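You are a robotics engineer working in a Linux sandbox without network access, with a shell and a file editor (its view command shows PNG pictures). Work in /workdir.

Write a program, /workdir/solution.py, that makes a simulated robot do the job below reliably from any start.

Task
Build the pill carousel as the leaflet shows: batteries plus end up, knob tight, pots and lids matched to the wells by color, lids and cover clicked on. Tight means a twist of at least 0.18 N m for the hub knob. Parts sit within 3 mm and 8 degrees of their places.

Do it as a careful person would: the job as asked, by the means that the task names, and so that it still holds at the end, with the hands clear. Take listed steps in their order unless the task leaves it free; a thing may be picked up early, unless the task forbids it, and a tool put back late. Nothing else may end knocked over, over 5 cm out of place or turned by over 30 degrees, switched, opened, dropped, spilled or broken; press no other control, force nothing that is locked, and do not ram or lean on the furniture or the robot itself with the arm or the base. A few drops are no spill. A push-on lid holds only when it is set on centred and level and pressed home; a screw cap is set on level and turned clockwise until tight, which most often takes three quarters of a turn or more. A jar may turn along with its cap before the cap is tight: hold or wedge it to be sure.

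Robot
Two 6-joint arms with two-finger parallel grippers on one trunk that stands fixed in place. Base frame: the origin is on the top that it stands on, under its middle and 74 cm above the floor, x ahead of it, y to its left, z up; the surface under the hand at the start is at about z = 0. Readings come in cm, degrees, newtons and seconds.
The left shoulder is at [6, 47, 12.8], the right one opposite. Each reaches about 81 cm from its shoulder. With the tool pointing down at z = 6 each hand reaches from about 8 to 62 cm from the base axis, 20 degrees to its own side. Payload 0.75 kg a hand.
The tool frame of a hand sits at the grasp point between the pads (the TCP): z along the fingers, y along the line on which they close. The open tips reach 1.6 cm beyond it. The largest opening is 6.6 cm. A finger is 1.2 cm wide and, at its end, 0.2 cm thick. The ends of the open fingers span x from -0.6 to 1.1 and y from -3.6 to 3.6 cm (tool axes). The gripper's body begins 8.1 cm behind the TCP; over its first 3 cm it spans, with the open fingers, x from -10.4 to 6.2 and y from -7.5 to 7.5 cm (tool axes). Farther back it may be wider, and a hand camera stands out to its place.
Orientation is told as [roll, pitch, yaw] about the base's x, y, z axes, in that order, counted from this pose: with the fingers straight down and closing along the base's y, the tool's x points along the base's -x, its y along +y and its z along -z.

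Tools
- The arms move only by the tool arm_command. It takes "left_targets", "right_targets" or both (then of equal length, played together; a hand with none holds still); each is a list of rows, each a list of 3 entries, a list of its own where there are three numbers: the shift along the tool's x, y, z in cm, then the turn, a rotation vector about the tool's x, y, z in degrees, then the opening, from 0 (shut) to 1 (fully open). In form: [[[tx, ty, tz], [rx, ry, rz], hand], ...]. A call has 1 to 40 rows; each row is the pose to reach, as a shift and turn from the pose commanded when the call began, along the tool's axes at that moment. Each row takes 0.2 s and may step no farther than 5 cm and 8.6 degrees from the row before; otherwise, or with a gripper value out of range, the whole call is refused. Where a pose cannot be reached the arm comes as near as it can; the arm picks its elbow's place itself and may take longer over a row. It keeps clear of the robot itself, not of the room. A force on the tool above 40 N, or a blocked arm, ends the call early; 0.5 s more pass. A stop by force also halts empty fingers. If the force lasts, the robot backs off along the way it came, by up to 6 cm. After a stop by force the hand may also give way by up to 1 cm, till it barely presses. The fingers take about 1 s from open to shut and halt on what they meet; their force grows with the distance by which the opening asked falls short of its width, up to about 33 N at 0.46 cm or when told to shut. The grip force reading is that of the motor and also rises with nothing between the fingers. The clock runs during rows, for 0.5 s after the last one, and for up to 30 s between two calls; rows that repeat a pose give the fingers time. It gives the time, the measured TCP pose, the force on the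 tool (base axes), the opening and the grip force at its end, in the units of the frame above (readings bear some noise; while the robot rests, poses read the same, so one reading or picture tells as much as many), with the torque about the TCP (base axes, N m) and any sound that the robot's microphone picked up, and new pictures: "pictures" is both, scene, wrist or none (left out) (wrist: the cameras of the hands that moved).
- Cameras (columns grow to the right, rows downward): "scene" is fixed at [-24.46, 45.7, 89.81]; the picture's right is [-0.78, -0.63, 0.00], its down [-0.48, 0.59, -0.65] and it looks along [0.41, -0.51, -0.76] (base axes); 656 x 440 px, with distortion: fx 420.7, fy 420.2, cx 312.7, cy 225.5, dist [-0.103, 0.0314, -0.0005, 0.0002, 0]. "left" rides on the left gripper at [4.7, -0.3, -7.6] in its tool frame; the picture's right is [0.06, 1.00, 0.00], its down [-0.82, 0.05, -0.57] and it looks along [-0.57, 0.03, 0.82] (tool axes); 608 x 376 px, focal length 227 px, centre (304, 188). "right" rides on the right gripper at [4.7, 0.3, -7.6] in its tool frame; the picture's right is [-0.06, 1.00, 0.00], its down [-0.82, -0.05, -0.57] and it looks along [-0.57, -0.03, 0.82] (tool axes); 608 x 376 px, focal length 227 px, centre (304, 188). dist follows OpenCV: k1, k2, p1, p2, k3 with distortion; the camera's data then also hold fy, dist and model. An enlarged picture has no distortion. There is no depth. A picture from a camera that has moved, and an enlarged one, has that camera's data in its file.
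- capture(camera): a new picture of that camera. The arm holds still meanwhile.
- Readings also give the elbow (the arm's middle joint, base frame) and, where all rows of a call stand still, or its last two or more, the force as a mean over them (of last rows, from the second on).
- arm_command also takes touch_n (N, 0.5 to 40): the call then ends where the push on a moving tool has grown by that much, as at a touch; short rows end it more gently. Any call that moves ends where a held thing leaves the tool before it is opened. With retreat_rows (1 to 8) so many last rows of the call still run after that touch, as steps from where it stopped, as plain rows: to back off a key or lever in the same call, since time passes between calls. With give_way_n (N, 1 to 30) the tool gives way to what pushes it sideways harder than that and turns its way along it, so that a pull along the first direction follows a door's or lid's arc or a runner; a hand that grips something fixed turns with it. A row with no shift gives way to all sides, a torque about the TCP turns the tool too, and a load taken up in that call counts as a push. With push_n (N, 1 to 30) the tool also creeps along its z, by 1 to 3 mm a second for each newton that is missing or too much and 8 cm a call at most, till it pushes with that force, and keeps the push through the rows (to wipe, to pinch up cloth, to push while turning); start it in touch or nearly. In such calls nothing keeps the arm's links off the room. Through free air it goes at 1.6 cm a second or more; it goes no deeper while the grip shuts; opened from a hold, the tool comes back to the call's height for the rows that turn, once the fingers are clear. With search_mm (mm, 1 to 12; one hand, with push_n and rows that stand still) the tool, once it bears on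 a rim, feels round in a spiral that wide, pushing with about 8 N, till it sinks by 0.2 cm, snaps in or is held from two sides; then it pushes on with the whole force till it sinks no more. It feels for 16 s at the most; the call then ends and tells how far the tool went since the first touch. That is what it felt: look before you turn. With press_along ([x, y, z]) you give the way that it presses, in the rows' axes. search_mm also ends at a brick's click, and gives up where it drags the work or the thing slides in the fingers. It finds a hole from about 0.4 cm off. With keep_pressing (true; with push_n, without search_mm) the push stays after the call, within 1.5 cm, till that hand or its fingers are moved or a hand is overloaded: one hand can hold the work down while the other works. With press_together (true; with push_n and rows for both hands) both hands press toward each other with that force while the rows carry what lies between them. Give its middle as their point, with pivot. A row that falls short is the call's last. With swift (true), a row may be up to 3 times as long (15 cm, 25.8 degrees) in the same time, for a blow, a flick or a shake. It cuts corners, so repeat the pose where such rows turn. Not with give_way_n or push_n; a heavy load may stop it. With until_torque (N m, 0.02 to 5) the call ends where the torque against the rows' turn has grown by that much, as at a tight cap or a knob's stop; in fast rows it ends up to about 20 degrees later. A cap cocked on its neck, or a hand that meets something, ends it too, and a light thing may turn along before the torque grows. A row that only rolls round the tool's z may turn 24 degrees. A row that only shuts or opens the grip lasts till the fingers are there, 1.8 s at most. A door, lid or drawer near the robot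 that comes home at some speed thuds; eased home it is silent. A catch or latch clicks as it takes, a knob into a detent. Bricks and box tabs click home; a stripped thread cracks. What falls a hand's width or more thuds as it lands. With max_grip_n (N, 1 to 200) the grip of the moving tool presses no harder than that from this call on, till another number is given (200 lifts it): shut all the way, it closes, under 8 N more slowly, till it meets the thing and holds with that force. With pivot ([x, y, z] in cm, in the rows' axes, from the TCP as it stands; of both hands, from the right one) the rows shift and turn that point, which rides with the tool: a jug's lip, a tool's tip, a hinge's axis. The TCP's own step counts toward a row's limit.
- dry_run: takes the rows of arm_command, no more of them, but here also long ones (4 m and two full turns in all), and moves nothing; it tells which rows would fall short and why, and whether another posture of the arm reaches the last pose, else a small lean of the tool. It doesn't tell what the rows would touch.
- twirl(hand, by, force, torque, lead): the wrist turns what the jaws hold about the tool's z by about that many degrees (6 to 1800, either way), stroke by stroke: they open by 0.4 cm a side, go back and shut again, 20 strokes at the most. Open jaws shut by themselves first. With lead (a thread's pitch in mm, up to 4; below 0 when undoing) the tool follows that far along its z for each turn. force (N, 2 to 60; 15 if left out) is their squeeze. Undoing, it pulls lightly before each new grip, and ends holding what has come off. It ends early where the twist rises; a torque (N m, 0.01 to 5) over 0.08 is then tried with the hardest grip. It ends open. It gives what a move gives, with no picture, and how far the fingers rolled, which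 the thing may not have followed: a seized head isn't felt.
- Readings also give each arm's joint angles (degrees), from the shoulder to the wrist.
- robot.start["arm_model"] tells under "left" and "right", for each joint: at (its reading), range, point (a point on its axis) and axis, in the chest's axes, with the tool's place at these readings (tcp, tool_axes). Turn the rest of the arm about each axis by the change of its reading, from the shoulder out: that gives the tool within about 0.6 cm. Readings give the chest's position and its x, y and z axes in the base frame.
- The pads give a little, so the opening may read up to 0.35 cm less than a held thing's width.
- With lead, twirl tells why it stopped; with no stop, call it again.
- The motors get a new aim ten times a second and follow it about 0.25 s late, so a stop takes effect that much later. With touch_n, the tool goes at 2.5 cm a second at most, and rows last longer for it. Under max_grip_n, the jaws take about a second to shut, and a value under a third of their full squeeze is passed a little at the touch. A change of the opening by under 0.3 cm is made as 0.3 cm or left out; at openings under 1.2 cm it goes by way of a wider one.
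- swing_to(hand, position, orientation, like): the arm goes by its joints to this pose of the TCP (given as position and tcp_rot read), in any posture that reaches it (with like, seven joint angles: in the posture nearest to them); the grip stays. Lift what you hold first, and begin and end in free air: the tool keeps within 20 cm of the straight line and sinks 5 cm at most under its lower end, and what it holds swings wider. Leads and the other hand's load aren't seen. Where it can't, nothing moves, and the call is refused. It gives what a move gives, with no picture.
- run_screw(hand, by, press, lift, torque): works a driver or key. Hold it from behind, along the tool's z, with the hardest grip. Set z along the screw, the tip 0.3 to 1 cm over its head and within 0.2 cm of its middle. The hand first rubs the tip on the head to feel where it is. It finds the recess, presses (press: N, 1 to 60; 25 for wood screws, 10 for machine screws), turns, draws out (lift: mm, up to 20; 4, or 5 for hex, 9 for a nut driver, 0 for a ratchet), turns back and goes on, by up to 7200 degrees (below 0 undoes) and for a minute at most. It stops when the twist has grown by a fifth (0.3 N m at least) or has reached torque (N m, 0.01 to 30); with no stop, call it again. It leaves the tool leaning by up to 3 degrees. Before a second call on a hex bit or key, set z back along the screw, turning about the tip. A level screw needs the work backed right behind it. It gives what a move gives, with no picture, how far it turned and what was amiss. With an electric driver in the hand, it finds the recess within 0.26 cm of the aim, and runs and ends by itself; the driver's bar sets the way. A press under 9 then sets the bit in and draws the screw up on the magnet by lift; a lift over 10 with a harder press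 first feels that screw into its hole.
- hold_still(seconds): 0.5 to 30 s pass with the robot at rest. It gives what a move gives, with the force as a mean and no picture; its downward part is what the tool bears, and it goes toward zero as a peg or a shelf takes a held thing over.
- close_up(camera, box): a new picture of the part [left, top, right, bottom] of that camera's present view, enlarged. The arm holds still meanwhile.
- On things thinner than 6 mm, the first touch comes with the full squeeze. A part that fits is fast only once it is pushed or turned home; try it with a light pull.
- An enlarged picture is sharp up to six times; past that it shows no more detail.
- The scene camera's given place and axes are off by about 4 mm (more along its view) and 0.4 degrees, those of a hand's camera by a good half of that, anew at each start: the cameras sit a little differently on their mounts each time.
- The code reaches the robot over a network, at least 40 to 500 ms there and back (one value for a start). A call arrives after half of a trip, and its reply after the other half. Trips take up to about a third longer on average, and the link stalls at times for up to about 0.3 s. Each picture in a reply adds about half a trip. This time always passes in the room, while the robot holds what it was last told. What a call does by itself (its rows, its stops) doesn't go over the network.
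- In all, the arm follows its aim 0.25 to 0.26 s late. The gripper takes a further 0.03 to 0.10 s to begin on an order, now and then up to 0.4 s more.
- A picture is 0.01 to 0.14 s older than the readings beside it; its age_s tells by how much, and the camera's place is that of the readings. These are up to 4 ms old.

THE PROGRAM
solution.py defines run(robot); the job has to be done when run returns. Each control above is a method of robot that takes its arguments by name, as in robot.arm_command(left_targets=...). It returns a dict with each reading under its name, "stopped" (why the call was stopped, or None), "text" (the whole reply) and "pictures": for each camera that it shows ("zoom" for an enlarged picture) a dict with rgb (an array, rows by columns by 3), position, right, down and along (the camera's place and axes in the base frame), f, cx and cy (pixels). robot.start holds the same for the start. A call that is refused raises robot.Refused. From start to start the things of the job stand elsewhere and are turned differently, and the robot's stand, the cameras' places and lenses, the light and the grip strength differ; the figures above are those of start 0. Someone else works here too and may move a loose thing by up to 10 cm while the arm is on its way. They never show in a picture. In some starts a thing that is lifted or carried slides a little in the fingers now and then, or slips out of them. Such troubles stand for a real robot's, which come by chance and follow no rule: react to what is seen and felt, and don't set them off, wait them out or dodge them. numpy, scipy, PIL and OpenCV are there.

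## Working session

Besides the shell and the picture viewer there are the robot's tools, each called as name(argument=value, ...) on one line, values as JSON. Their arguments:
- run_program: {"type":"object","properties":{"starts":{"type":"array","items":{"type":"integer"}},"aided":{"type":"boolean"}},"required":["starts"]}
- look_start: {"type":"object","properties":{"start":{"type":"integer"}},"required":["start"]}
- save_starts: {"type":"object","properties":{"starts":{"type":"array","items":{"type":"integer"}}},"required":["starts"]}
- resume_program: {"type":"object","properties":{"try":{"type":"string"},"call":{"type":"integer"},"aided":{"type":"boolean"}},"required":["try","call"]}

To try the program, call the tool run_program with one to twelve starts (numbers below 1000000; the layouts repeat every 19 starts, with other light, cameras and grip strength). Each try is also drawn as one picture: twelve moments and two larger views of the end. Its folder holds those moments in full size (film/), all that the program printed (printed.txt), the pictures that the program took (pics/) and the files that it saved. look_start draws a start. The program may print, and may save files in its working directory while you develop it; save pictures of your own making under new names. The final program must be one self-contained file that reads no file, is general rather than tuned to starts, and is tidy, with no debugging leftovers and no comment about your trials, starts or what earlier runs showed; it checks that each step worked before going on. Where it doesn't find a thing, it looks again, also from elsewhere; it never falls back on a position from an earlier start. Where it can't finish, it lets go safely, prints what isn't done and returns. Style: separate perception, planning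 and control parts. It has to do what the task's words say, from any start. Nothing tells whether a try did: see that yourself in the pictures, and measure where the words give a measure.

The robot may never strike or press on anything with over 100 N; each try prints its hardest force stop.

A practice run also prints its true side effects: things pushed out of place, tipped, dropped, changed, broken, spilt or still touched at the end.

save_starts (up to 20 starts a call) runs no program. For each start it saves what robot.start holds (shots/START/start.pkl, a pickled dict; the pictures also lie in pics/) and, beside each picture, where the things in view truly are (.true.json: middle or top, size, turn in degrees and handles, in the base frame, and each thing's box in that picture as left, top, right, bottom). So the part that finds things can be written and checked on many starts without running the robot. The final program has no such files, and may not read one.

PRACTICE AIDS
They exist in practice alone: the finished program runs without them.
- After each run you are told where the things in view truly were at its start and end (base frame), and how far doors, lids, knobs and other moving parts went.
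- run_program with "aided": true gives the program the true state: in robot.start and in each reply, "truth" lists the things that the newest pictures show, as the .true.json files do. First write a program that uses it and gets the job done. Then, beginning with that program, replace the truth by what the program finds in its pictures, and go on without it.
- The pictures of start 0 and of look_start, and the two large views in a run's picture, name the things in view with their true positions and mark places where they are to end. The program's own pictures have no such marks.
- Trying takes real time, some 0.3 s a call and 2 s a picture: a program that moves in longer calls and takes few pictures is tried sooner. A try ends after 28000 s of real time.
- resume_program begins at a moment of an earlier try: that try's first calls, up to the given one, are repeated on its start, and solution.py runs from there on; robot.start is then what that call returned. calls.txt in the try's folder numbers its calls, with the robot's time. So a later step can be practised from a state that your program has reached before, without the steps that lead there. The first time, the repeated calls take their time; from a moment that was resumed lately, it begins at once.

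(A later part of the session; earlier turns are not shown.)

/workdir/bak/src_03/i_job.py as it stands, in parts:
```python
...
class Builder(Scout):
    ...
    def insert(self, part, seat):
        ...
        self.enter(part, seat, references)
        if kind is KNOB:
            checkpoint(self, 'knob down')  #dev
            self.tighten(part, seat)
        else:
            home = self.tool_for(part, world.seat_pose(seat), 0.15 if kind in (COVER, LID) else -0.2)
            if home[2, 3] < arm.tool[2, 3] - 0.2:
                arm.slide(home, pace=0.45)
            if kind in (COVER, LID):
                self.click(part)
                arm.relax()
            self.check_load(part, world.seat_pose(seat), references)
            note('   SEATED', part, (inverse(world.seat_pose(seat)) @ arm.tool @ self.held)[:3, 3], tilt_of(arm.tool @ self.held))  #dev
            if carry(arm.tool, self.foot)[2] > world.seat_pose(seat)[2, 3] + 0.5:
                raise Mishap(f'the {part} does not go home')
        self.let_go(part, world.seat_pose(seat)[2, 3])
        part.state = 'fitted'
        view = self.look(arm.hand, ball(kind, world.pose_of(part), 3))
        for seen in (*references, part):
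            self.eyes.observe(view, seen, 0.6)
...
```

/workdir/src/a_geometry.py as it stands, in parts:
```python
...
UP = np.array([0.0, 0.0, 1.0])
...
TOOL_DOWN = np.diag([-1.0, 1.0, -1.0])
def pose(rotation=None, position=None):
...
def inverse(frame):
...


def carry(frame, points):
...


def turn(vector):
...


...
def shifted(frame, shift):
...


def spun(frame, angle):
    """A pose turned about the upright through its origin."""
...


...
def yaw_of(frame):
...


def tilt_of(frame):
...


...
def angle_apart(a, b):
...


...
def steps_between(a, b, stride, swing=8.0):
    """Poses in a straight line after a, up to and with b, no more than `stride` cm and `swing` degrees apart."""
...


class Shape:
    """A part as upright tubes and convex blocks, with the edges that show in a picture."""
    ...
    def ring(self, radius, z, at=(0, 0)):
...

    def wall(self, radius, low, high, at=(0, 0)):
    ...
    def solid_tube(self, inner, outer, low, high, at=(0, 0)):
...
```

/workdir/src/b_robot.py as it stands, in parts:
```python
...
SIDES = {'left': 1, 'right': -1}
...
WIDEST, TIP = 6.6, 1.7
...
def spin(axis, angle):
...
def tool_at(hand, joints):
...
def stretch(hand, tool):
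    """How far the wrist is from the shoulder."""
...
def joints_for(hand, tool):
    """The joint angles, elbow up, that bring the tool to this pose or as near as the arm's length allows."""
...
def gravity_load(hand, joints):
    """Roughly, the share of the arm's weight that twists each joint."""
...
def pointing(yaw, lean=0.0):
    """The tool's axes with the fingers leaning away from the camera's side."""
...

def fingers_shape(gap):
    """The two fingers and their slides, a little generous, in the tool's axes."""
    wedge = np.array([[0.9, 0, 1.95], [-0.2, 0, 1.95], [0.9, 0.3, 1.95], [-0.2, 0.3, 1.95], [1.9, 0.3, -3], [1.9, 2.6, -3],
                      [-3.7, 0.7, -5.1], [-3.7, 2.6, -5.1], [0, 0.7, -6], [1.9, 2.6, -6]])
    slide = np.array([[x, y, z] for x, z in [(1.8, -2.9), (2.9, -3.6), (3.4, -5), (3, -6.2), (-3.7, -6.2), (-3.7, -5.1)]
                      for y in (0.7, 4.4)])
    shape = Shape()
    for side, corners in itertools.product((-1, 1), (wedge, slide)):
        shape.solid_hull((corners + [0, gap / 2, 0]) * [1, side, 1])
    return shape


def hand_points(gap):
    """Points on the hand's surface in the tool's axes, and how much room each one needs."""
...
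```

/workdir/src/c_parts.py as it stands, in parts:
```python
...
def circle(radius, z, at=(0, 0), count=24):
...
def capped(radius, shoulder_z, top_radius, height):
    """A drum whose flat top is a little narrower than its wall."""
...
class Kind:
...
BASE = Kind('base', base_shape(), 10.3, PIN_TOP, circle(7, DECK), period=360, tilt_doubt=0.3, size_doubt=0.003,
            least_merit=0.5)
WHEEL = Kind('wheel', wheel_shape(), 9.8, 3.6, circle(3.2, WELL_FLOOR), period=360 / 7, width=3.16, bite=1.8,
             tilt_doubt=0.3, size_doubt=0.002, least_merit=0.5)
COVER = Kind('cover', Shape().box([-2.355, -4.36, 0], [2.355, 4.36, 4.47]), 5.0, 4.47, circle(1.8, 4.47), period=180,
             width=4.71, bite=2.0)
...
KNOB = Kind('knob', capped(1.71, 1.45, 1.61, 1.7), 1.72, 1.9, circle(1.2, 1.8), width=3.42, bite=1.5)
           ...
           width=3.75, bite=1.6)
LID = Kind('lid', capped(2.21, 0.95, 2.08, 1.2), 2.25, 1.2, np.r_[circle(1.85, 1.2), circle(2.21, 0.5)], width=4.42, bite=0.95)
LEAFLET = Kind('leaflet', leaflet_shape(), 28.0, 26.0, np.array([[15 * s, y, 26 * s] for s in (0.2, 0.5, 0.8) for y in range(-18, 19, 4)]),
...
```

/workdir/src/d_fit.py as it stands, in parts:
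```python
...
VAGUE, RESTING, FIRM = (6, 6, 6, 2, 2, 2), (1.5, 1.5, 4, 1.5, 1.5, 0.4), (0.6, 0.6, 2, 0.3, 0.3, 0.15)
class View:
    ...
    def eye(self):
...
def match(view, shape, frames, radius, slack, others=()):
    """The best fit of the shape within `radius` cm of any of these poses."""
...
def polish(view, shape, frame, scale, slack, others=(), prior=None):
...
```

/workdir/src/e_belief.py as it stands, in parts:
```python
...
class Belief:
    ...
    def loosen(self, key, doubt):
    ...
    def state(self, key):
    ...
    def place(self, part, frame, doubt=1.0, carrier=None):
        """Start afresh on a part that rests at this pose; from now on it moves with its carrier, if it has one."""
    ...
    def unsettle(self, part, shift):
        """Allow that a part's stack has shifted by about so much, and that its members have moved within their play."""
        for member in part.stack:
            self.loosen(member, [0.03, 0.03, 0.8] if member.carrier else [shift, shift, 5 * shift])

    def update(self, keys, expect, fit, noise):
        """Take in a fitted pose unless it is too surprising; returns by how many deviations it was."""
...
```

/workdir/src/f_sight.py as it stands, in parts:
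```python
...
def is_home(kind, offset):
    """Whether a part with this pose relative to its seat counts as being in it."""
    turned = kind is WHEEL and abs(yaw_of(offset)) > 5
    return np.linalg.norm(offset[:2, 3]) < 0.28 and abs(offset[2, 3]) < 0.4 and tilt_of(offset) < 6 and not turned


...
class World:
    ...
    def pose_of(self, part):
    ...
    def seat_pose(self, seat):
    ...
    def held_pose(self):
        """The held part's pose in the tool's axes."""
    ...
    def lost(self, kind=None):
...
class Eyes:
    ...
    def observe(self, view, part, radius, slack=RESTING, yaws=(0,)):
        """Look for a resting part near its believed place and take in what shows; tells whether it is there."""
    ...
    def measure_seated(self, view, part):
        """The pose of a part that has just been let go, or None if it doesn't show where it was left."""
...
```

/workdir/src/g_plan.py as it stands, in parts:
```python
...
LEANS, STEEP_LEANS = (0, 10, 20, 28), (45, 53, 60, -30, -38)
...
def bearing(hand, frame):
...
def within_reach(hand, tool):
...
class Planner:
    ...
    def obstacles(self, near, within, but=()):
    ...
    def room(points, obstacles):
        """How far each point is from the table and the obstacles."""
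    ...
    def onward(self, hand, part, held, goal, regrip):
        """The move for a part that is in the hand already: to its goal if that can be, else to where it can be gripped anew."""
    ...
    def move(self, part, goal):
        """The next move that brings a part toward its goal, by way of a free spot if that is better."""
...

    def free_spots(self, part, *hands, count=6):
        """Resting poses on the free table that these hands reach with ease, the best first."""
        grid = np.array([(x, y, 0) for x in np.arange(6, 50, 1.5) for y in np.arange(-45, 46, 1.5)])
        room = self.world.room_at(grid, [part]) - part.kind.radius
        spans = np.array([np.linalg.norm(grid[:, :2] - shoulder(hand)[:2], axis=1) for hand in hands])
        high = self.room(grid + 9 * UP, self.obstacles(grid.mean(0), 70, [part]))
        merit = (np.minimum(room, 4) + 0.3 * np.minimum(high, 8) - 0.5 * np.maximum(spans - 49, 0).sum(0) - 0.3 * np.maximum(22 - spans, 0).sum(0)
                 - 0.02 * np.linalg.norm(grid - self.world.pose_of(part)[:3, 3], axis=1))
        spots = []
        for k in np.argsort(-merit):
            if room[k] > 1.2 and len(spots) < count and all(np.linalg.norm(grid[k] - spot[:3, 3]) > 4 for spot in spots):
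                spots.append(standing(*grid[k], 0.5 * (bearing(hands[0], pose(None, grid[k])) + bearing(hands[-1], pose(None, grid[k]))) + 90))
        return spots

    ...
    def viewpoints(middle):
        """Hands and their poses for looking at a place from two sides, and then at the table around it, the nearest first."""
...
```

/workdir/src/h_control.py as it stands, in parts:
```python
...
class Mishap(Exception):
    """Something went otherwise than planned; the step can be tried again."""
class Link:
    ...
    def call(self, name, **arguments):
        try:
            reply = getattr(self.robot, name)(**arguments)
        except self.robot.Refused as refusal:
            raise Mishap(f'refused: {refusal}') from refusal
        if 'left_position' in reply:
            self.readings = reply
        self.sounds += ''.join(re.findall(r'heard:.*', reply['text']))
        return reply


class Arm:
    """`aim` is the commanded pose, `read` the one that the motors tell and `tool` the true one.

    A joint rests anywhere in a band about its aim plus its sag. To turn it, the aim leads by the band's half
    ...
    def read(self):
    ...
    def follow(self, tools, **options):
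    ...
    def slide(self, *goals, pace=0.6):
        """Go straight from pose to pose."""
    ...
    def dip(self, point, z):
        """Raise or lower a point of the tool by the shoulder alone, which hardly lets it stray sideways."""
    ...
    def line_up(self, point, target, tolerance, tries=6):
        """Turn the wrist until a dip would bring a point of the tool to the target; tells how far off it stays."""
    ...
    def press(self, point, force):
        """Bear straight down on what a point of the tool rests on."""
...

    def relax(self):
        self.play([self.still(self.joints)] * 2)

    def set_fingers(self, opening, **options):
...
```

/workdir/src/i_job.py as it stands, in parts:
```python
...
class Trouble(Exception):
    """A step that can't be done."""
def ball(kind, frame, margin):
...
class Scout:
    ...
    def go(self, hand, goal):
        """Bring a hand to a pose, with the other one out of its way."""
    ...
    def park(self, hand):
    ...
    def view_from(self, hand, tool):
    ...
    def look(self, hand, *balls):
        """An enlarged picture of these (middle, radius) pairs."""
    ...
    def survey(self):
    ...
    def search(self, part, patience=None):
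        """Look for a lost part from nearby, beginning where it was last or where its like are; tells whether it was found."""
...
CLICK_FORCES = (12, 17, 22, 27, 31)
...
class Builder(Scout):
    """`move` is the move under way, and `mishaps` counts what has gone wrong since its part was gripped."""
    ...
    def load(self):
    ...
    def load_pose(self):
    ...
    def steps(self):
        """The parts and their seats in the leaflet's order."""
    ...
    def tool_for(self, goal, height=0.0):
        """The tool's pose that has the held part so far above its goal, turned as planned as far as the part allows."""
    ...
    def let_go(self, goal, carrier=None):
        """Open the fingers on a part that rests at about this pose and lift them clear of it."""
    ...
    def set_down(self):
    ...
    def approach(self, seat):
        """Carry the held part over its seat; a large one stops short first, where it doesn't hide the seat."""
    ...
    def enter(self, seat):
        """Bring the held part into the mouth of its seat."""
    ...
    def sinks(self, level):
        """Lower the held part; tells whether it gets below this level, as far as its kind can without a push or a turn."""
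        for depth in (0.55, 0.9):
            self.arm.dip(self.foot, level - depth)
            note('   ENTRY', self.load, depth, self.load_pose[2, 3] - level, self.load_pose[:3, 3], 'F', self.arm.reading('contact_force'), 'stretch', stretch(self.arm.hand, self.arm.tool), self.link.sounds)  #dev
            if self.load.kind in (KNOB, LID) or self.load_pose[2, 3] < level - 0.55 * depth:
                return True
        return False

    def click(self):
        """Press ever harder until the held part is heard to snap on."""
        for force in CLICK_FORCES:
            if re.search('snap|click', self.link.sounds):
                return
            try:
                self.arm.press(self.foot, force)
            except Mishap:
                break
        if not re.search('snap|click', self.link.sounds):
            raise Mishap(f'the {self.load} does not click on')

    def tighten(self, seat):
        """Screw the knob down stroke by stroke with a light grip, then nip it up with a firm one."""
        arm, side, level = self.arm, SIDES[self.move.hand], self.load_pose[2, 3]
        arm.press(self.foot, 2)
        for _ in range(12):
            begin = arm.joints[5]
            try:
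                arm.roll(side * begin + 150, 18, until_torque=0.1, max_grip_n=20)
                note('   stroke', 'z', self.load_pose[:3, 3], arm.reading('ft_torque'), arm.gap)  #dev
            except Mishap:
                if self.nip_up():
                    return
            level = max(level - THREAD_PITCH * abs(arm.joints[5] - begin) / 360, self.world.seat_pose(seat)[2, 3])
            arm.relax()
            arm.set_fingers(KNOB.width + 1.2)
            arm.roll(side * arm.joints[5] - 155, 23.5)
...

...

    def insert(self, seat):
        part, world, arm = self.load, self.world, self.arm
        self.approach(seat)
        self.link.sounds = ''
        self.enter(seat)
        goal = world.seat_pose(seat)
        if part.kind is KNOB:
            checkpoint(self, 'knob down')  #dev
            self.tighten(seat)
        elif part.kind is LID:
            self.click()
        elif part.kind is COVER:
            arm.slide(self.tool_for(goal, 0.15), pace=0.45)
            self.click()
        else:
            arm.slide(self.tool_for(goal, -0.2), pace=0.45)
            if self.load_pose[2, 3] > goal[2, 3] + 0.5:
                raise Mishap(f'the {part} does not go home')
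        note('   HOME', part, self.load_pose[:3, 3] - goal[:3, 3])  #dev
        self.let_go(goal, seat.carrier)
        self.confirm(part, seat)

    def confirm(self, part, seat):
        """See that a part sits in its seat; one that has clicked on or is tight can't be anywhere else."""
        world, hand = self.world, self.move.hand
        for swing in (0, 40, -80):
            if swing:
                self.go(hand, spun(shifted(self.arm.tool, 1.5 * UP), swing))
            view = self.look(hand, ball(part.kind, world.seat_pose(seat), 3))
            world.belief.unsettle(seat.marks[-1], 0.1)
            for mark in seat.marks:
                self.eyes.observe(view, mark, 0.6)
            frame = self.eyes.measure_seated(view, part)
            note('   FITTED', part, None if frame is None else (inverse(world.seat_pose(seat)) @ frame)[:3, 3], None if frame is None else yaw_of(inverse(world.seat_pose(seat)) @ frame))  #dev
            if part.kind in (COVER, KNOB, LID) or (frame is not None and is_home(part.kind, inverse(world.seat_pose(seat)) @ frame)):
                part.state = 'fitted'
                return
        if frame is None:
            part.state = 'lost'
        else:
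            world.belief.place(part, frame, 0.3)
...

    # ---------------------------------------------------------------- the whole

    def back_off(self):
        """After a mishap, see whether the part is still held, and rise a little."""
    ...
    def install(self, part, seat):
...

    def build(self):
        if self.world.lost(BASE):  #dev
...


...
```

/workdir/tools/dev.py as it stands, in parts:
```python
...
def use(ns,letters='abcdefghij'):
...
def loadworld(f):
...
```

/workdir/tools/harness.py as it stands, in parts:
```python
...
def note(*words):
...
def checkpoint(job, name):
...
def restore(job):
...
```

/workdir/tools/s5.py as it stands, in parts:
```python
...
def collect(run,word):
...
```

View /workdir/runs/016_start6/film.png

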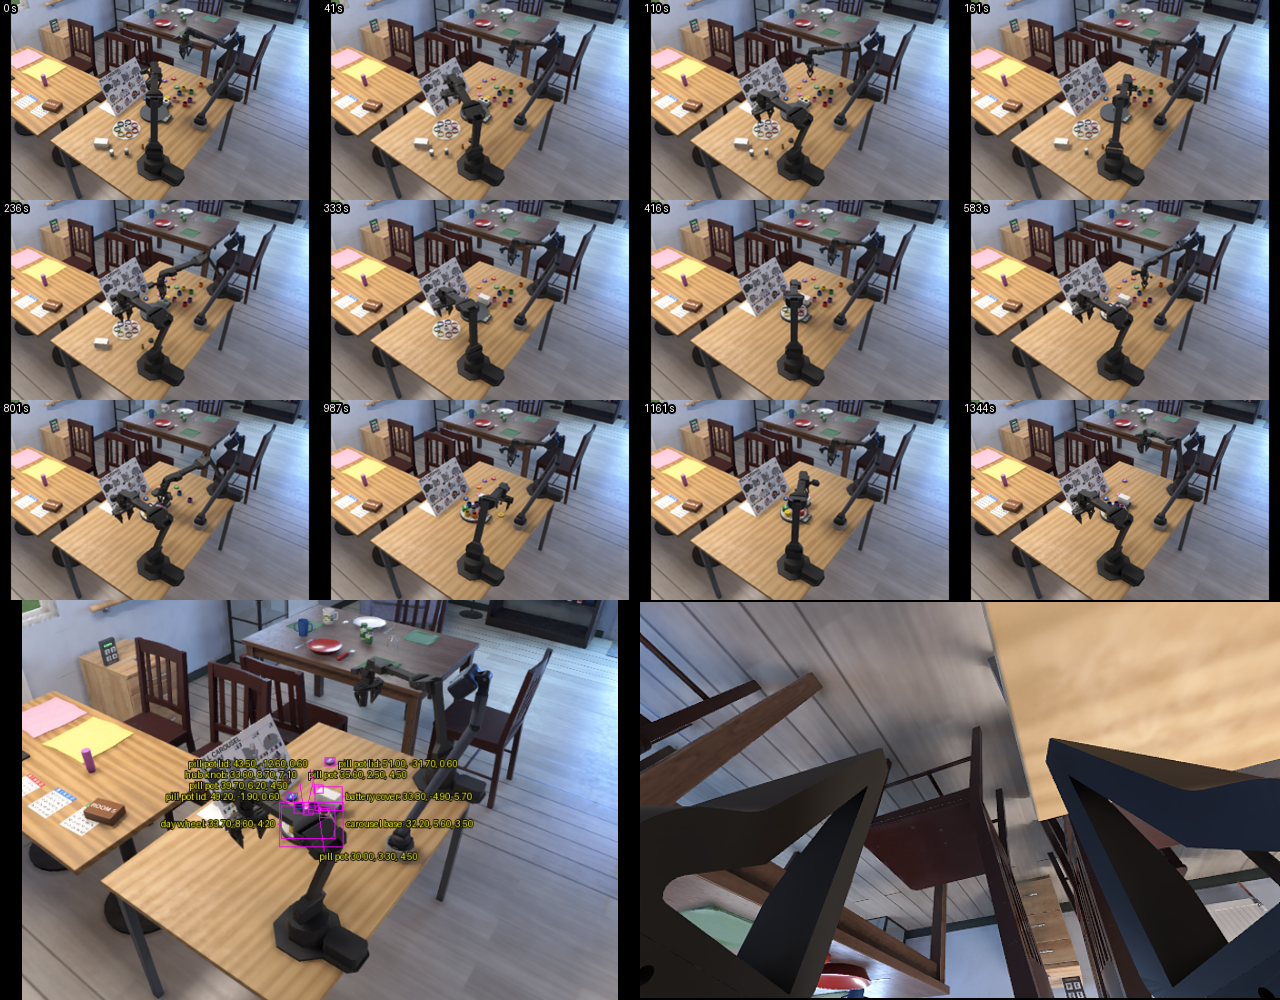

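```bash
cd /workdir && awk '/CHECKPOINT 491/,0' runs/016_start6/notes.txt | grep -v "travel\|audit\|verify\|cand" | cut -c1-220 | sed -n 18,50p; cat runs/016_start6/printed.txt | tail -30; ls start0/pics; ls view | head -50
```

```text
[338 p60 1144s]    line up 3 [-0.05 -0.13]
[339 p60 1146s]    line up 4 [ 0.06 -0.13]
[340 p60 1148s]    line up 5 [0.12 0.06]
[341 p60 1150s]    line up 6 [0.12 0.06]
[342 p60 1153s]    dip moved [-0.01 -0.22  0.46  0.13 -0.12 -0.07]
[342 p60 1153s]    ENTRY red lid 0.55 -0.59 [28.1   8.4   5.56] F [0.7, 5.0, 2.2] stretch 54.40 
[343 p60 1156s]    press 12 z [28.07  8.14  5.45] F [3.7, 13.6, 16.5] 
[344 p60 1159s]    press 17 z [28.01  7.91  5.19] F [-0.1, 3.8, 17.2] 
[345 p60 1162s]    press 22 z [27.81  7.45  4.24] F [0.6, 6.3, 17.7] 
[346 p60 1165s]    press 27 z [27.8   7.32  4.16] F [2.3, 10.4, 26.2] 
[347 p60 1168s]    press 31 z [27.81  7.21  4.1 ] F [0.1, 3.0, 26.5] 
[347 p60 1168s] MISHAP the red lid does not click on 
[350 p60 1174s]    slide off [ 0.08 -0.17  0.14] F [-1.0, -1.1, 0.1]
[350 p60 1174s] SEARCH red lid [27.8  7.2]
[436 p93 1317s] Traceback (most recent call last):
  File "solution.py", line 2008, in run
    _main(_REC)
    ~~~~~^^^^^^
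  File "solution.py", line 1957, in _main
    job.build()
    ~~~~~~~~~^^
  File "solution.py", line 1949, in build
    self.install(part, seat)
    ~~~~~~~~~~~~^^^^^^^^^^^^
  File "solution.py", line 1934, in install
    self.advance(part, seat)
    ~~~~~~~~~~~~^^^^^^^^^^^^
  File "solution.py", line 1912, in advance
    self.find_lost([part, *seat.carrier.stack])
    ~~~~~~~~~~~~~~^^^^^^^^^^^^^^^^^^^^^^^^^^^^^
  File "solution.py", line 1613, in find_lost
    raise Trouble(f'the {part} is nowhere to be seen')
<run_path>.Trouble: the red lid is nowhere to be seen
CRASH e "solution.py", line 1613, in find_lost
    raise Trouble(f'the {part} is nowhere to be seen')
<run_path>.Trouble: the red lid is nowhere to be seen

000_left.json
000_left.png
000_right.json
000_right.png
000_scene.json
000_scene.png
007_start13.png
007_start13.txt
007_start14.png
007_start14.txt
007_start16.png
007_start16.txt
007_start17.png
007_start17.txt
a.png
b.png
det0.pkl
det0.png
```

```bash
cd /workdir && grep -h "stroke\|nip\|STOPPED" runs/016_start6/notes.txt | cut -c1-200 | head -30; for r in 015_start14 015_start2 015_start6; do echo $r; grep -h -A6 "ENTRY cover" runs/$r/notes.txt | cut -c1-180; done; cat runs/016_start6/calls.txt | sed -n '200,215p'; cat tools/s5.py
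```

```text
[13 p3 60s]    stroke z [34.3   8.53  6.77] [0.07, 0.15, 0.16] 3.21
[19 p3 96s]    stroke z [34.01  8.62  6.91] [0.08, 0.02, 0.15] 3.19
[25 p3 125s]    stroke z [34.06  8.58  6.72] [0.21, -0.02, 0.14] 3.30
[31 p3 157s]    stroke z [34.07  8.6   6.63] [0.21, -0.03, 0.16] 3.19
[37 p3 192s]    stroke z [34.09  8.59  6.54] [0.21, 0.05, 0.18] 3.30
[43 p3 231s]    stroke z [33.89  8.76  6.25] [-0.09, -0.14, 0.16] 3.17
[49 p3 268s]    stroke z [34.01  8.7   6.25] [0.27, 0.13, 0.19] 3.30
[55 p3 298s] STOPPED stopped in row 12 (left hand): the torque grew by the amount asked; the commanded pose is now the measured one
[57 p3 303s]    nip [0.3, 0.26, 0.53] 1.99 3.15 
015_start14
015_start2
015_start6
[121 p38 501s]    ENTRY cover 0 [-0.09  0.08 -0.5 ] F [3.0, -8.2, 0.6] stretch 58.11
[122 p38 505s]    slide off [-0.06  0.07  0.09] F [-3.1, 7.9, -3.5]
[123 p38 509s]    press 12 z [34.22 -4.93  3.2 ] F [10.9, -15.7, 16.0] heard: snap
[125 p39 511s]    in hand cover sup 0.74 243 pos [1.12 0.08 3.94] moved [-0.11  0.02  0.  ] [-0.28 -1.9   0.54] tint [73.33  0.04  0.84]
[125 p39 511s]    observe base left sup 0.47 11 miss [-0.19  0.14  0.1 ] [ 0.25 -0.16  0.18] sur inf now [ 34.27   8.76 -89.54] tint [195.     0.06   0.39]
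[125 p39 511s]    SEATED cover [-0.04 -0.07  0.04] 1.21
[128 p39 520s]    slide off [-0.08  0.02  0.39] F [-5.3, 13.5, -3.9]
200 443.0 s arm_command
201 444.4 s arm_command
202 445.8 s arm_command
203 452.6 s arm_command
204 453.6 s arm_command
205 454.6 s arm_command
206 457.9 s arm_command
207 459.3 s arm_command
208 460.5 s arm_command
209 467.7 s arm_command
210 468.7 s arm_command
211 470.1 s arm_command
212 473.4 s arm_command
213 474.9 s arm_command
214 476.1 s arm_command
215 481.8 s arm_command
from dev import *
use(globals(),'abcdefghi')
exec(open('/workdir/tools/bundle.py').read().replace("f=refine(v,S,item[1],slack,reach=reach)","f=refine(v,S,item[1],slack,item[3],reach=reach,prior=item[2])").replace("v.shows(carry(T,loc))","v.shows(carry(T,loc),item[3])"))
import re
def collect(run,word):
    V=calibrated(run); out=[]
    for l in open(f'/workdir/runs/{run}/notes.txt'):
        m=re.match(r'\[\d+ p(\d+).*in hand '+word+r' sup ([\d.]+) \d+ (?:\w+ )?pos \[(.*?)\]',l)
        if m and float(m[2])>0.45:
            v=V[int(m[1])-1]; T=pose(None,carry(v.tool,np.array(m[3].split(),float))); out.append([v,T,T,()])
        m=re.match(r'\[\d+ p(\d+).*observe '+word+r' \w+ sup ([\d.]+) .* now \[(.*?)\]',l)
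        if m and float(m[2])>0.5:
            v=V[int(m[1])-1]; p=np.array(m[3].split(),float); T=standing(p[0],p[1])
            if np.hypot(*p[:2])>10: out.append([v,T,T,()])
    return out
def show(items,shape,z,box=(130,10,140)):
    ims=[]
    for v,T,*_ in items:
        c=v.project(carry(T,[0,0,z]))
        for im in (cv2.resize(v.rgb,None,fx=2,fy=2,interpolation=cv2.INTER_CUBIC),draw(v,[(shape,T)],2,r=14)):
            x,y=(2*c).astype(int); ims.append(cv2.convertScaleAbs(im[max(y-2*box[0],0):y+2*box[1],max(x-2*box[2],0):x+2*box[2]],alpha=1.3))
    mont(ims,2)
if __name__=='__main__':
    items=collect('016_start6',r'\w+ lid')
    for it in items: it[1]=match(it[0],LID.shape,[it[1]],0.5,(.3,.3,1,1,1,.3)).pose
    def lid(d):
        s=Shape().solid_tube(0,d['r'],0,d['zs']).solid_tube(0,d['rt'],0,d['zt']).wall(d['r'],0.0,d['zs']).ring(d['r'],0).ring(d['rt'],d['zt']).ring(d['r'],d['zs'])
        return s
    for d in (dict(r=2.21,zs=.85,rt=2.08,zt=1.2),dict(r=2.17,zs=.85,rt=2.08,zt=1.2)):
        d=bundle(items,lid,d,['r','zs','rt','zt'],iters=6,slack=(.3,.3,1,1,1,.08))
        print([ (round(T[2,3]-P[2,3],2),round(tilt_of(T),1)) for v,T,P,_ in items])
    show([items[3],items[8],items[-1]],lid(d),.6)
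```

```bash
cd /workdir/tools && cat > s6.py <<'EOF'
from s5 import *
items=collect('016_start6',r'\w+ lid')
def lid(r,zs,rt,zt,seam=None,low=0.0):
    s=Shape().solid_tube(0,r,0,zs).solid_tube(0,rt,0,zt).wall(r,low,zs).ring(r,low).ring(rt,zt)
    return s.ring(r,seam) if seam else s
for name,s in dict(old=LID.shape,a=lid(2.22,.95,2.09,1.25,.82),b=lid(2.22,.95,2.09,1.25),c=lid(2.2,.95,2.09,1.25,.82),d=lid(2.2,.9,2.07,1.22,.82),e=lid(2.18,.9,2.07,1.22,.82),f=lid(2.18,.9,2.05,1.2)).items():
    out=[]
    for v,T,*_ in items:
        f=match(v,s,[T],0.5,FIRM); g=polish(v,s,f.pose,1,VAGUE)
        out.append((f.support,g.support,g.pose[2,3]-T[2,3],tilt_of(g.pose),T[2,3]>0.01))
    out=np.array(out)
    print(name,'table',out[out[:,4]==0].mean(0)[:4],'hand',out[out[:,4]==1].mean(0)[:4],'max tilt',out[:,3].max())
EOF
python s6.py
```

```text
old table [0.7  0.72 0.33 3.86] hand [0.72 0.72 0.02 0.57] max tilt 10.135662155181215
a table [0.68 0.67 0.11 3.77] hand [ 0.7   0.7  -0.09  0.42] max tilt 6.286256459966447
b table [0.71 0.72 0.23 4.24] hand [ 0.72  0.73 -0.09  0.43] max tilt 9.491991669811775
c table [0.68 0.7  0.18 3.31] hand [ 0.66  0.66 -0.05  0.92] max tilt 5.559869353654251
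d table [0.68 0.7  0.26 3.35] hand [0.69 0.69 0.03 0.39] max tilt 5.803526805828146
e table [0.68 0.71 0.34 3.11] hand [0.64 0.63 0.07 0.92] max tilt 5.219449267666589
f table [0.69 0.72 0.53 4.26] hand [0.73 0.73 0.12 0.45] max tilt 9.79789173277287
```

```bash
cd /workdir && mkdir -p bak/src_04 && cp src/*.py bak/src_04/ && python - <<'EOF'
import re
def sub(f,a,b,n=1):
    s=open(f).read(); assert s.count(a)>=1,(f,a); open(f,'w').write(s.replace(a,b,n))
sub('src/c_parts.py',"LID = Kind('lid', capped(2.21, 0.95, 2.08, 1.2), 2.25, 1.2, np.r_[circle(1.85, 1.2), circle(2.21, 0.5)], width=4.42, bite=0.95)",
"LID = Kind('lid', capped(2.22, 0.95, 2.09, 1.25).ring(2.22, 0.82), 2.25, 1.25, np.r_[circle(1.85, 1.25), circle(2.22, 0.5)],\n           width=4.42, bite=0.95)")
sub('src/e_belief.py',"[shift, shift, 5 * shift])","[shift, shift, 0.15 + shift])")
sub('src/b_robot.py','''def fingers_shape(gap):''','''def lowest_tip(tool):
    """The point of the shut fingers, in the tool's axes, that touches a level top first."""
    return np.array([0.3 - 0.55 * np.clip(tool[2, 0] / 0.09, -1, 1), 0, TIP - 0.05])


def fingers_shape(gap):''')
f='src/i_job.py'
sub(f,"if self.load.kind in (KNOB, LID) or","if self.load.kind is KNOB or")
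s=open(f).read()
a=s.index("    def click(self):"); b=s.index("    def tighten(self, seat):")
s=s[:a]+'''    def touch(self, arm, spot):
        """Shut the fingers and set their tips on a spot of a level top; returns the point of the tool that touches."""
        tip, axes = lowest_tip(arm.tool), arm.tool[:3, :3]
        arm.set_fingers(0)
        arm.slide(pose(axes, spot - axes @ tip + 1.6 * UP), pose(axes, spot - axes @ tip + 0.7 * UP))
        arm.line_up(tip, spot, 0.15, 3)
        arm.dip(tip, spot[2] - 0.15)
        return tip

    def click(self, part):
        """Press ever harder on the middle of a part that has been set on, until it is heard to snap."""
        arm = self.arm
        tip = self.touch(arm, carry(self.world.pose_of(part), [0, 0, part.kind.height + 0.25]))
        for force in CLICK_FORCES:
            if not self.link.heard_click():
                arm.press(tip, force)
        arm.relax()
        arm.slide(within_reach(arm.hand, shifted(arm.tool, 3 * UP)))
        if not self.link.heard_click():
            raise Mishap(f'the {part} does not click on')

'''+s[b:]
a=s.index("    def insert(self, seat):"); b=s.index("    # ---------------------------------------------------------------- the whole")
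s=s[:a]+'''    def insert(self, seat):
        part, world, arm = self.load, self.world, self.arm
        self.approach(seat)
        self.link.sounds = ''
        self.enter(seat)
        goal = world.seat_pose(seat)
        if part.kind is KNOB:
            checkpoint(self, 'knob down')  #dev
            self.tighten(seat)
        elif part.kind is not LID:
            arm.slide(self.tool_for(goal, 0.15 if part.kind is COVER else -0.2), pace=0.45)
            if self.load_pose[2, 3] > goal[2, 3] + (0.9 if part.kind is COVER else 0.5):
                raise Mishap(f'the {part} does not go home')
        note('   HOME', part, self.load_pose[:3, 3] - goal[:3, 3])  #dev
        self.let_go(goal, seat.carrier)
        self.confirm(part, seat)
        if part.kind in (COVER, LID) and not self.link.heard_click():
            self.click(part)
        part.state = 'fitted'

    def confirm(self, part, seat):
        """See that a part sits in its seat; a knob that is tight can't be anywhere else."""
        world, hand = self.world, self.move.hand
        for swing in (0, 40, -80):
            if swing:
                self.go(hand, spun(shifted(self.arm.tool, 1.5 * UP), swing))
            view = self.look(hand, ball(part.kind, world.seat_pose(seat), 3))
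            world.belief.unsettle(seat.marks[-1], 0.1)
            for mark in seat.marks:
                self.eyes.observe(view, mark, 0.6)
            frame = self.eyes.measure_seated(view, part)
            note('   FITTED', part, None if frame is None else (inverse(world.seat_pose(seat)) @ frame)[:3, 3], None if frame is None else yaw_of(inverse(world.seat_pose(seat)) @ frame))  #dev
            if part.kind is KNOB or (frame is not None and is_home(part.kind, inverse(world.seat_pose(seat)) @ frame)):
                return
        if frame is None:
            part.state = 'lost'
        else:
            world.belief.place(part, frame, 0.3)
        raise Mishap(f'the {part} does not sit in its place')

'''+s[b:]
a=s.index("    def build(self):")
s=s[:a]+'''    def inspect(self):
        """Look the carousel over; returns the hand that looked and the parts on top that don't show in their places."""
        world = self.world
        unseen = [world.base, world.cover, world.wheel, world.knob, *world.lids.values()]
        world.belief.loosen(world.base, [0.3, 0.3, 2])
        world.belief.loosen(world.wheel, [0.05, 0.05, 4])
        for hand, tool in itertools.islice(self.planner.viewpoints(world.pose_of(world.wheel)[:2, 3]), 3):
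            view = self.view_from(hand, shifted(tool, 5 * UP))
            unseen = [part for part in unseen if not self.eyes.observe(view, part, 1.0, yaws=(-6, 0, 6) if part.kind is WHEEL else (0,))]
            note('INSPECT', [str(part) for part in unseen], world.belief.state(world.wheel))  #dev
            if not unseen:
                break
        return unseen

    def true_up(self):
        """The wheel spins freely, so the work may have turned it: draw it back with the fingertips on a lid."""
        world = self.world
        for _ in range(4):
            unseen = self.inspect()
            stray = yaw_of(inverse(world.pose_of(world.base)) @ world.pose_of(world.wheel))
            if abs(stray) < 3:
                break
            hand, tool, lid = self.planner.handle(world.lids.values())
            arm, top = self.arms[hand], carry(world.pose_of(lid), [0, 0, LID.height])
            self.go(hand, shifted(tool, 3 * UP))
            self.touch(arm, top - 0.2 * UP)
            hub = world.pose_of(world.wheel)[:3, 3]
            arm.slide(*(shifted(tool, spin(2, -share * stray) @ (top - hub) + hub - top - 0.35 * UP) for share in (0.5, 1)), pace=0.2)
            arm.slide(shifted(arm.tool, 3 * UP))
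        if abs(stray) > 6:
            raise Trouble('the wheel does not turn back to its place')
        if unseen:
            raise Trouble(f'the {unseen[0]} does not show in its place')

    def build(self):
        if self.world.lost(BASE):  #dev
            self.survey()
        for part, seat in self.steps():
            if part.state != 'fitted':
                checkpoint(self, str(part))  #dev
                self.install(part, seat)
        checkpoint(self, 'all in')  #dev
        self.true_up()

    def withdraw(self):
        """Set down whatever is held and take both hands away."""
        for _ in range(4):
            try:
                if self.world.hold:
                    self.back_off()
                if self.world.hold:
                    self.mishaps = math.inf
                    self.move = self.planner.onward(self.move.hand, self.load, self.world.held_pose(), None, True)
                    self.set_down()
                for hand in sorted(set(SIDES) - self.parked):
                    self.park(hand)
                return
            except Mishap:
                continue


def run(robot):
    job = Builder(robot)
    restore(job)  #dev
    try:
        job.build()
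        print('The carousel is built.')
    except Exception as trouble:
        note(_traceback.format_exc())  #dev
        left = [str(part) for part, _ in job.steps() if part.state != 'fitted']
        print(f'Stopped: {trouble}. Not fitted: {", ".join(left) or "nothing"}.')
    job.withdraw()
'''
open(f,'w').write(s)
sub(f,"        \"\"\"Look the carousel over; returns the hand that looked and the parts on top that don't show in their places.\"\"\"","        \"\"\"Look the carousel over; returns those of its outer parts that don't show in their places.\"\"\"")
sub('src/h_control.py','''        return reply

''','''        return reply

    def heard_click(self):
        return bool(re.search('snap|click', self.sounds))

''')
sub('src/g_plan.py','''    def free_spots(self''','''    def handle(self, lids):
        """The hand, its pose and the lid by which the wheel is turned most easily."""
        ways = []
        for hand, lid, lean in itertools.product(SIDES, lids, LEANS):
            frame = self.world.pose_of(lid)
            tool = pose(pointing(bearing(hand, frame), lean))
            tool = shifted(tool, carry(frame, [0, 0, LID.height]) - carry(tool, lowest_tip(tool)))
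            if self.room(carry(tool, hand_points(0)[0]), self.obstacles(frame[:3, 3], 16, lid.stack)).min() > 0.2:
                ways.append((max(stretch(hand, tool) - 50, 0) + lean / 5, hand, tool, lid))
        return min(ways, key=lambda way: way[0])[1:]

    def free_spots(self''')
sub('src/f_sight.py','''    turned = kind is WHEEL and abs(yaw_of(offset)) > 5
''','''    if kind in (COVER, LID):
        return np.linalg.norm(offset[:2, 3]) < 0.45 and abs(offset[2, 3]) < 1.0 and tilt_of(offset) < 14
    turned = kind is WHEEL and abs(yaw_of(offset)) > 5
''')
sub('src/f_sight.py','''counts as being in it."""''','''counts as being in it, or as ready to be clicked on."""''')
EOF
python - <<'EOF'
import sys; sys.path.insert(0,'/workdir/tools')
from dev import *
use(globals())
for l in (0,20,-20):
    T=pose(pointing(0,l)); print(l,lowest_tip(T),[round(carry(T,[x,0,1.65])[2],2) for x in (-.25,.85)])
EOF
```

```text
0 [0.3  0.   1.65] [np.float64(-1.65), np.float64(-1.65)]
20 [0.85 0.   1.65] [np.float64(-1.46), np.float64(-1.84)]
-20 [-0.25  0.    1.65] [np.float64(-1.64), np.float64(-1.26)]
```

```bash
cd /workdir && python - <<'EOF'
f='src/i_job.py'
s=open(f).read()
a=s.index("    def withdraw(self):"); b=s.index("def run(robot):")
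s=s[:a]+'''    def put_away(self):
        """Leave the held part on the free table, or else on whatever is under it."""
        self.back_off()
        if self.world.hold:
            self.mishaps = math.inf
            self.move = self.planner.onward(self.move.hand, self.load, self.world.held_pose(), None, True)
            if self.move.cost < math.inf:
                self.set_down()
            else:
                self.arm.lower_until_touch()
                self.arm.set_fingers(WIDEST)
                self.load.state, self.world.hold = 'lost', None

    def withdraw(self):
        """Let go of whatever is held and take both hands away."""
        for _ in range(5):
            with contextlib.suppress(Mishap):
                if self.world.hold:
                    self.put_away()
                for hand in sorted(set(SIDES) - self.parked):
                    self.park(hand)
                return


'''+s[b:]
open(f,'w').write(s)
f='src/a_geometry.py'; s=open(f).read(); open(f,'w').write('import contextlib\n'+s)
f='src/h_control.py'; s=open(f).read()
s=s.replace('''    def relax(self):''','''    def lower_until_touch(self):
        with contextlib.suppress(Mishap):
            self.follow(steps_between(self.tool, shifted(self.tool, (TIP - self.tool[2, 3]) * UP), 0.5), touch_n=12)

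    def relax(self):''')
open(f,'w').write(s)
EOF
cat > tools/mock.py <<'EOF'
"""kinematic dry run of the job from a checkpoint: mock.py RUN [CALL]"""
from dev import *
import traceback
use(globals())
class Robot:
    class Refused(Exception): pass
    def __init__(s):
        s.start=pickle.load(open('/workdir/shots/0/start.pkl','rb')); s.r={k:v for k,v in s.start.items() if k!='pictures'}; s.r['text']=''; s.r['stopped']=None
        s.aim={h:pose(Rotation.from_euler('xyz',s.r[h+'_tcp_rot'],degrees=True).as_matrix()@TOOL_DOWN,s.r[h+'_position']) for h in SIDES}; s.calls=0; s.time=0; s.strokes=0
    def out(s,h,**k):
        q=joints_for(h,s.aim[h]); T=tool_at(h,q+0.46*gravity_load(h,q))
        s.r=dict(s.r,text='',stopped=None); s.r[h+'_position']=T[:3,3].tolist(); s.r[h+'_tcp_rot']=Rotation.from_matrix(T[:3,:3]@TOOL_DOWN).as_euler('xyz',degrees=True).tolist(); s.r[h+'_ft_torque']=[0,0,.5]; s.r.update(k); s.calls+=1
        return s.r
    def swing_to(s,hand,position,orientation,like):
        s.aim[hand]=pose(Rotation.from_euler('xyz',orientation,degrees=True).as_matrix()@TOOL_DOWN,position); return s.out(hand)
    def arm_command(s,**k):
        h='left' if 'left_targets' in k else 'right'; rows=k[h+'_targets']; assert 0<len(rows)<=40; last=np.eye(4)
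        for t,r,g in rows:
            T=pose(turn(r),t); roll=abs(r[0])+abs(r[1])+np.abs(t).sum()<1e-6
            assert np.linalg.norm(T[:3,3]-last[:3,3])<=5 and angle_apart(T,last)<=(24 if roll else 8.6) and 0<=g<=1; last=T
        s.aim[h]=s.aim[h]@last; s.time+=.2*len(rows)+.5; extra={h+'_finger_gap':g*6.6 if g else (job.world.hold.part.kind.width-.12 if job.world.hold else 0)}
        if 'until_torque' in k:
            s.strokes+=1
            if s.strokes==7: extra['stopped']='torque'
        return s.out(h,**extra)
def main(ck,verbose=False,tweak=None):
    global job
    G['checkpoint']=lambda *a:None; G['_traceback']=traceback
    G['note']=lambda *w:print(*[f'{x:.1f}' if isinstance(x,float) else x for x in w]) if any(k in str(w[0]) for k in (('MOVE',) if verbose else ())+('MISHAP','tight','Trace','SEARCH','INSPECT')) else None
    robot=Robot(); job=Builder(robot); w=loadworld(ck) if isinstance(ck,str) else ck
    for h in SIDES: w.belief.mean[w.belief.slots[h]]=0
    job.world=job.eyes.world=job.planner.world=w; job.eyes.belief=w.belief
    for a in job.arms.values(): a.belief=w.belief
    if tweak: tweak(w)
    e=job.eyes; e.take=lambda *a,**k:None; e.correct=lambda v:v; e.observe=lambda *a,**k:True; e.missing=lambda *a:[]; e.measure_hold=lambda v:True
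    e.measure_seated=lambda v,p:w.pose_of(p); job.fits_fingers=lambda kind:job.arm.opening==0
    press=Arm.press
    def fake(arm,point,force):
        if force>=17: job.link.sounds+='snap'
    Arm.press=fake; Arm.band=lambda s,j:np.zeros(6)
    moves=[]; adv=job.pick
    def pick(part): moves.append((str(part),job.move.hand[0],round(job.move.cost,1),round(180-tilt_of(job.move.leave.tool)),job.move.stop is not None)); adv(part)
    job.pick=pick
    insp=job.inspect; state=[0]
    def inspect():
        state[0]+=1; w.belief.mean[w.belief.slots[w.wheel][2]]=5 if state[0]==1 else 0
        return insp()
    job.inspect=inspect
    t=time.process_time()
    try: job.build()
    except Exception: traceback.print_exc()
    job.withdraw()
    print('calls',robot.calls,'time',round(robot.time),'cpu',round(time.process_time()-t),'moves',len(moves),'leans',[(m[0],m[3]) for m in moves if m[3]>12],'max cost',max(m[2] for m in moves),'left',[str(p) for p,_ in job.steps() if p.state!='fitted'])
if __name__=='__main__':
    run=sys.argv[1]; cks=sorted(glob.glob(f'/workdir/runs/{run}/ck_*.pkl'),key=lambda f:int(f.split('_')[-1][:-4]))
    main(cks[0],len(sys.argv)>2)
EOF
cd tools && time python mock.py 015_start6 v 2>&1 | cut -c1-200 | tail -50
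```

```text
Traceback (most recent call last):
  File "/workdir/tools/mock.py", line 50, in main
    try: job.build()
         ~~~~~~~~~^^
  File "/workdir/src/i_job.py", line 477, in build
    self.install(part, seat)
    ~~~~~~~~~~~~^^^^^^^^^^^^
  File "/workdir/src/i_job.py", line 428, in install
    self.advance(part, seat)
    ~~~~~~~~~~~~^^^^^^^^^^^^
  File "/workdir/src/i_job.py", line 406, in advance
    self.find_lost([part, *seat.carrier.stack])
    ~~~~~~~~~~~~~~^^^^^^^^^^^^^^^^^^^^^^^^^^^^^
  File "/workdir/src/i_job.py", line 102, in find_lost
    if part not in needed and part not in self.given_up and not self.search(part, 9):
                                                                ~~~~~~~~~~~^^^^^^^^^
  File "/workdir/src/i_job.py", line 90, in search
    self.eyes.find(part.kind, [view], attitude)
    ~~~~~~~~~~~~~~^^^^^^^^^^^^^^^^^^^^^^^^^^^^^
  File "/workdir/src/f_sight.py", line 181, in find
    chosen = sorted(chosen + list(self.candidates(self.correct(view), kind, attitude)), key=lambda found: -found[0])
                             ~~~~^^^^^^^^^^^^^^^^^^^^^^^^^^^^^^^^^^^^^^^^^^^^^^^^^^^^^
  File "/workdir/src/f_sight.py", line 166, in candidates
    for frame, scale in comb(view, kind, attitude, lambda points: self.world.room_at(points) > small - 0.8,
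                        ~~~~^^^^^^^^^^^^^^^^^^^^^^^^^^^^^^^^^^^^^^^^^^^^^^^^^^^^^^^^^^^^^^^^^^^^^^^^^^^^^^^
  File "/workdir/src/d_fit.py", line 227, in comb
    pixel = view.pixel_size(middle)
            ^^^^^^^^^^^^^^^
AttributeError: 'NoneType' object has no attribute 'pixel_size'
SEARCH purple lid [ 44.03 -19.43]
Traceback (most recent call last):
  File "/workdir/tools/mock.py", line 56, in <module>
    main(cks[0],len(sys.argv)>2)
    ~~~~^^^^^^^^^^^^^^^^^^^^^^^^
  File "/workdir/tools/mock.py", line 53, in main
    print('calls',robot.calls,'time',round(robot.time),'cpu',round(time.process_time()-t),'moves',len(moves),'leans',[(m[0],m[3]) for m in moves if m[3]>12],'max cost',max(m[2] for m in moves),'left',
                                                                                                                                                                        ~~~^^^^^^^^^^^^^^^^^^^^^
ValueError: max() iterable argument is empty
real	0m1.765s
user	0m1.756s
sys	0m0.170s
```

```bash
cd /workdir/tools && sed -i 's/main(cks\[0\],/main(cks[min(1,len(cks)-1)],/' mock.py && time python mock.py 015_start6 v 2>&1 | cut -c1-200 | tail -50; cat d3.py; python - <<'EOF'
import json
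t=json.load(open('/workdir/shots/16/pics/000_scene.true.json')) if 0 else None
import glob; print(glob.glob('/workdir/shots/16/*')+glob.glob('/workdir/shots/16/pics/*'))
EOF
```

```text
MOVE battery left cost 3.2 lean 0.0 twist 6.5 -1.0 play 0.9 0.9 stop [19.5 -1.5]
MOVE battery right cost 0.1 lean 0.0 twist 1.0 -8.5 play 0.9 0.9 stop None
MOVE cover left cost 3.5 lean 20.0 twist 21.0 62.0 play 0.9 0.9 stop None
MOVE bushing left cost 0.1 lean 0.0 twist -4.7 -6.0 play 0.9 0.9 stop None
MOVE wheel left cost 0.1 lean 0.0 twist -6.2 8.9 play 0.9 0.9 stop None
MOVE knob left cost 0.1 lean 0.0 twist 2.5 -6.1 play 0.9 0.9 stop None
MOVE green pot right cost 3.3 lean 0.0 twist 0.8 -0.7 play 0.9 0.9 stop [18.  -1.5]
MOVE green pot left cost 0.2 lean 0.0 twist 0.7 31.4 play 0.9 0.9 stop None
MOVE yellow pot right cost 3.2 lean 0.0 twist -4.4 -0.7 play 0.9 0.9 stop [18.  -1.5]
MOVE yellow pot left cost 0.2 lean 0.0 twist 0.7 -12.4 play 0.9 0.9 stop None
MOVE orange pot right cost 3.3 lean 0.0 twist 1.0 -0.7 play 0.9 0.9 stop [18.  -1.5]
MOVE orange pot left cost 0.2 lean 0.0 twist 0.7 24.2 play 0.9 0.9 stop None
MOVE red pot right cost 2.2 lean 20.0 twist 7.4 -7.8 play 0.9 0.9 stop None
MOVE pink pot right cost 1.5 lean 10.0 twist 4.8 11.4 play 0.9 0.9 stop None
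MOVE purple pot right cost 3.3 lean 10.0 twist -4.0 16.7 play 0.9 0.3 stop None
MOVE blue pot right cost 4.8 lean 28.0 twist 0.1 18.5 play 0.9 0.6 stop None
MOVE green lid right cost 3.7 lean 0.0 twist 1.0 -2.4 play 0.9 0.9 stop [16.5 -1.5]
MOVE green lid left cost 0.7 lean 0.0 twist 2.4 -13.4 play 0.9 0.3 stop None
MOVE yellow lid right cost 3.7 lean 0.0 twist 41.5 -2.4 play 0.9 0.9 stop [16.5 -1.5]
MOVE yellow lid left cost 0.4 lean 0.0 twist 2.4 2.6 play 0.9 0.6 stop None
MOVE orange lid right cost 3.9 lean 0.0 twist -15.8 -2.4 play 0.9 0.9 stop [16.5 -1.5]
MOVE orange lid left cost 0.6 lean 0.0 twist 2.4 -80.4 play 0.9 0.9 stop None
MOVE red lid right cost 3.6 lean 0.0 twist 4.2 -2.4 play 0.9 0.9 stop [16.5 -1.5]
MOVE red lid left cost 0.5 lean 0.0 twist 2.4 -29.2 play 0.9 0.6 stop None
MOVE pink lid right cost 3.2 lean 10.0 twist 47.6 11.4 play 0.9 0.3 stop None
MOVE purple lid right cost 4.1 lean 10.0 twist -3.4 -28.3 play 0.9 0.3 stop None
MOVE blue lid right cost 7.1 lean 20.0 twist -16.3 3.4 play 0.9 0.3 stop None
INSPECT [] [-0. -0.  5.]
INSPECT [] [-0. -0.  0.]
calls 388 time 813 cpu 32 moves 27 leans [('cover', 20), ('red pot', 20), ('blue pot', 28), ('blue lid', 20)] max cost 7.1 left []
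from dev import *
use(globals(),'abcdef')
from types import SimpleNamespace as NS
run=sys.argv[1]; out=open(f'/workdir/view/{run}.txt','w')
def note(*w): print(*[f'{x:.2f}' if isinstance(x,float) else x for x in w],file=out,flush=True)
G['note']=note
V=getviews('/workdir/runs/'+run); W=World(); E=Eyes(NS(robot=NS(start={'pictures':{}})),W)
wr=[v for v in V if v.source!='scene']
def T(name,f):
    t=time.time(); f(); note('TIME',name,time.time()-t)
T('leaf',lambda:E.find(LEAFLET,[v for v in V if v.source=='scene']))
T('base',lambda:E.find(BASE,wr[5:7]+wr[13:15]+wr[:5]+wr[7:13])); T('cal',lambda:E.calibrate(W.base,wr))
T('wheel',lambda:E.find(WHEEL,wr)); T('cal',lambda:E.calibrate(W.wheel,wr))
for k in (POT,LID): T(k.name,lambda:E.find(k,wr[::-1]))
for k in (COVER,BATTERY,KNOB,BUSHING): T(k.name,lambda:E.find(k,wr))
print(run,'lost',[str(p) for p in W.lost()],W.belief.state('left')[:6],W.belief.state('right')[:6])
ims=[]
for v in V:
    E.correct(v); its=[(p.kind.shape,W.pose_of(p)) for p in W.parts if p.state!='lost']; im=draw(v,its,.7,r=9)
    for p in W.parts:
        if p.state!='lost' and v.source!='scene' and v.inside(v.project(W.pose_of(p)[:3,3])): u=v.project(W.pose_of(p)[:3,3])*.7; im=label(im,str(p),u[1]-18,u[0]-30)
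    ims.append(im[:266,:430])
mont(ims,4,f'/workdir/view/{run}.png')
['/workdir/shots/16/start.pkl', '/workdir/shots/16/pics', '/workdir/shots/16/pics/000_scene.png', '/workdir/shots/16/pics/000_left.json', '/workdir/shots/16/pics/000_left.png', '/workdir/shots/16/pics/000_scene.json', '/workdir/shots/16/pics/000_scene.true.json', '/workdir/shots/16/pics/000_right.true.json', '/workdir/shots/16/pics/000_right.png', '/workdir/shots/16/pics/000_left.true.json', '/workdir/shots/16/pics/000_right.json']
real	0m33.328s
user	0m33.369s
sys	0m0.134s
```

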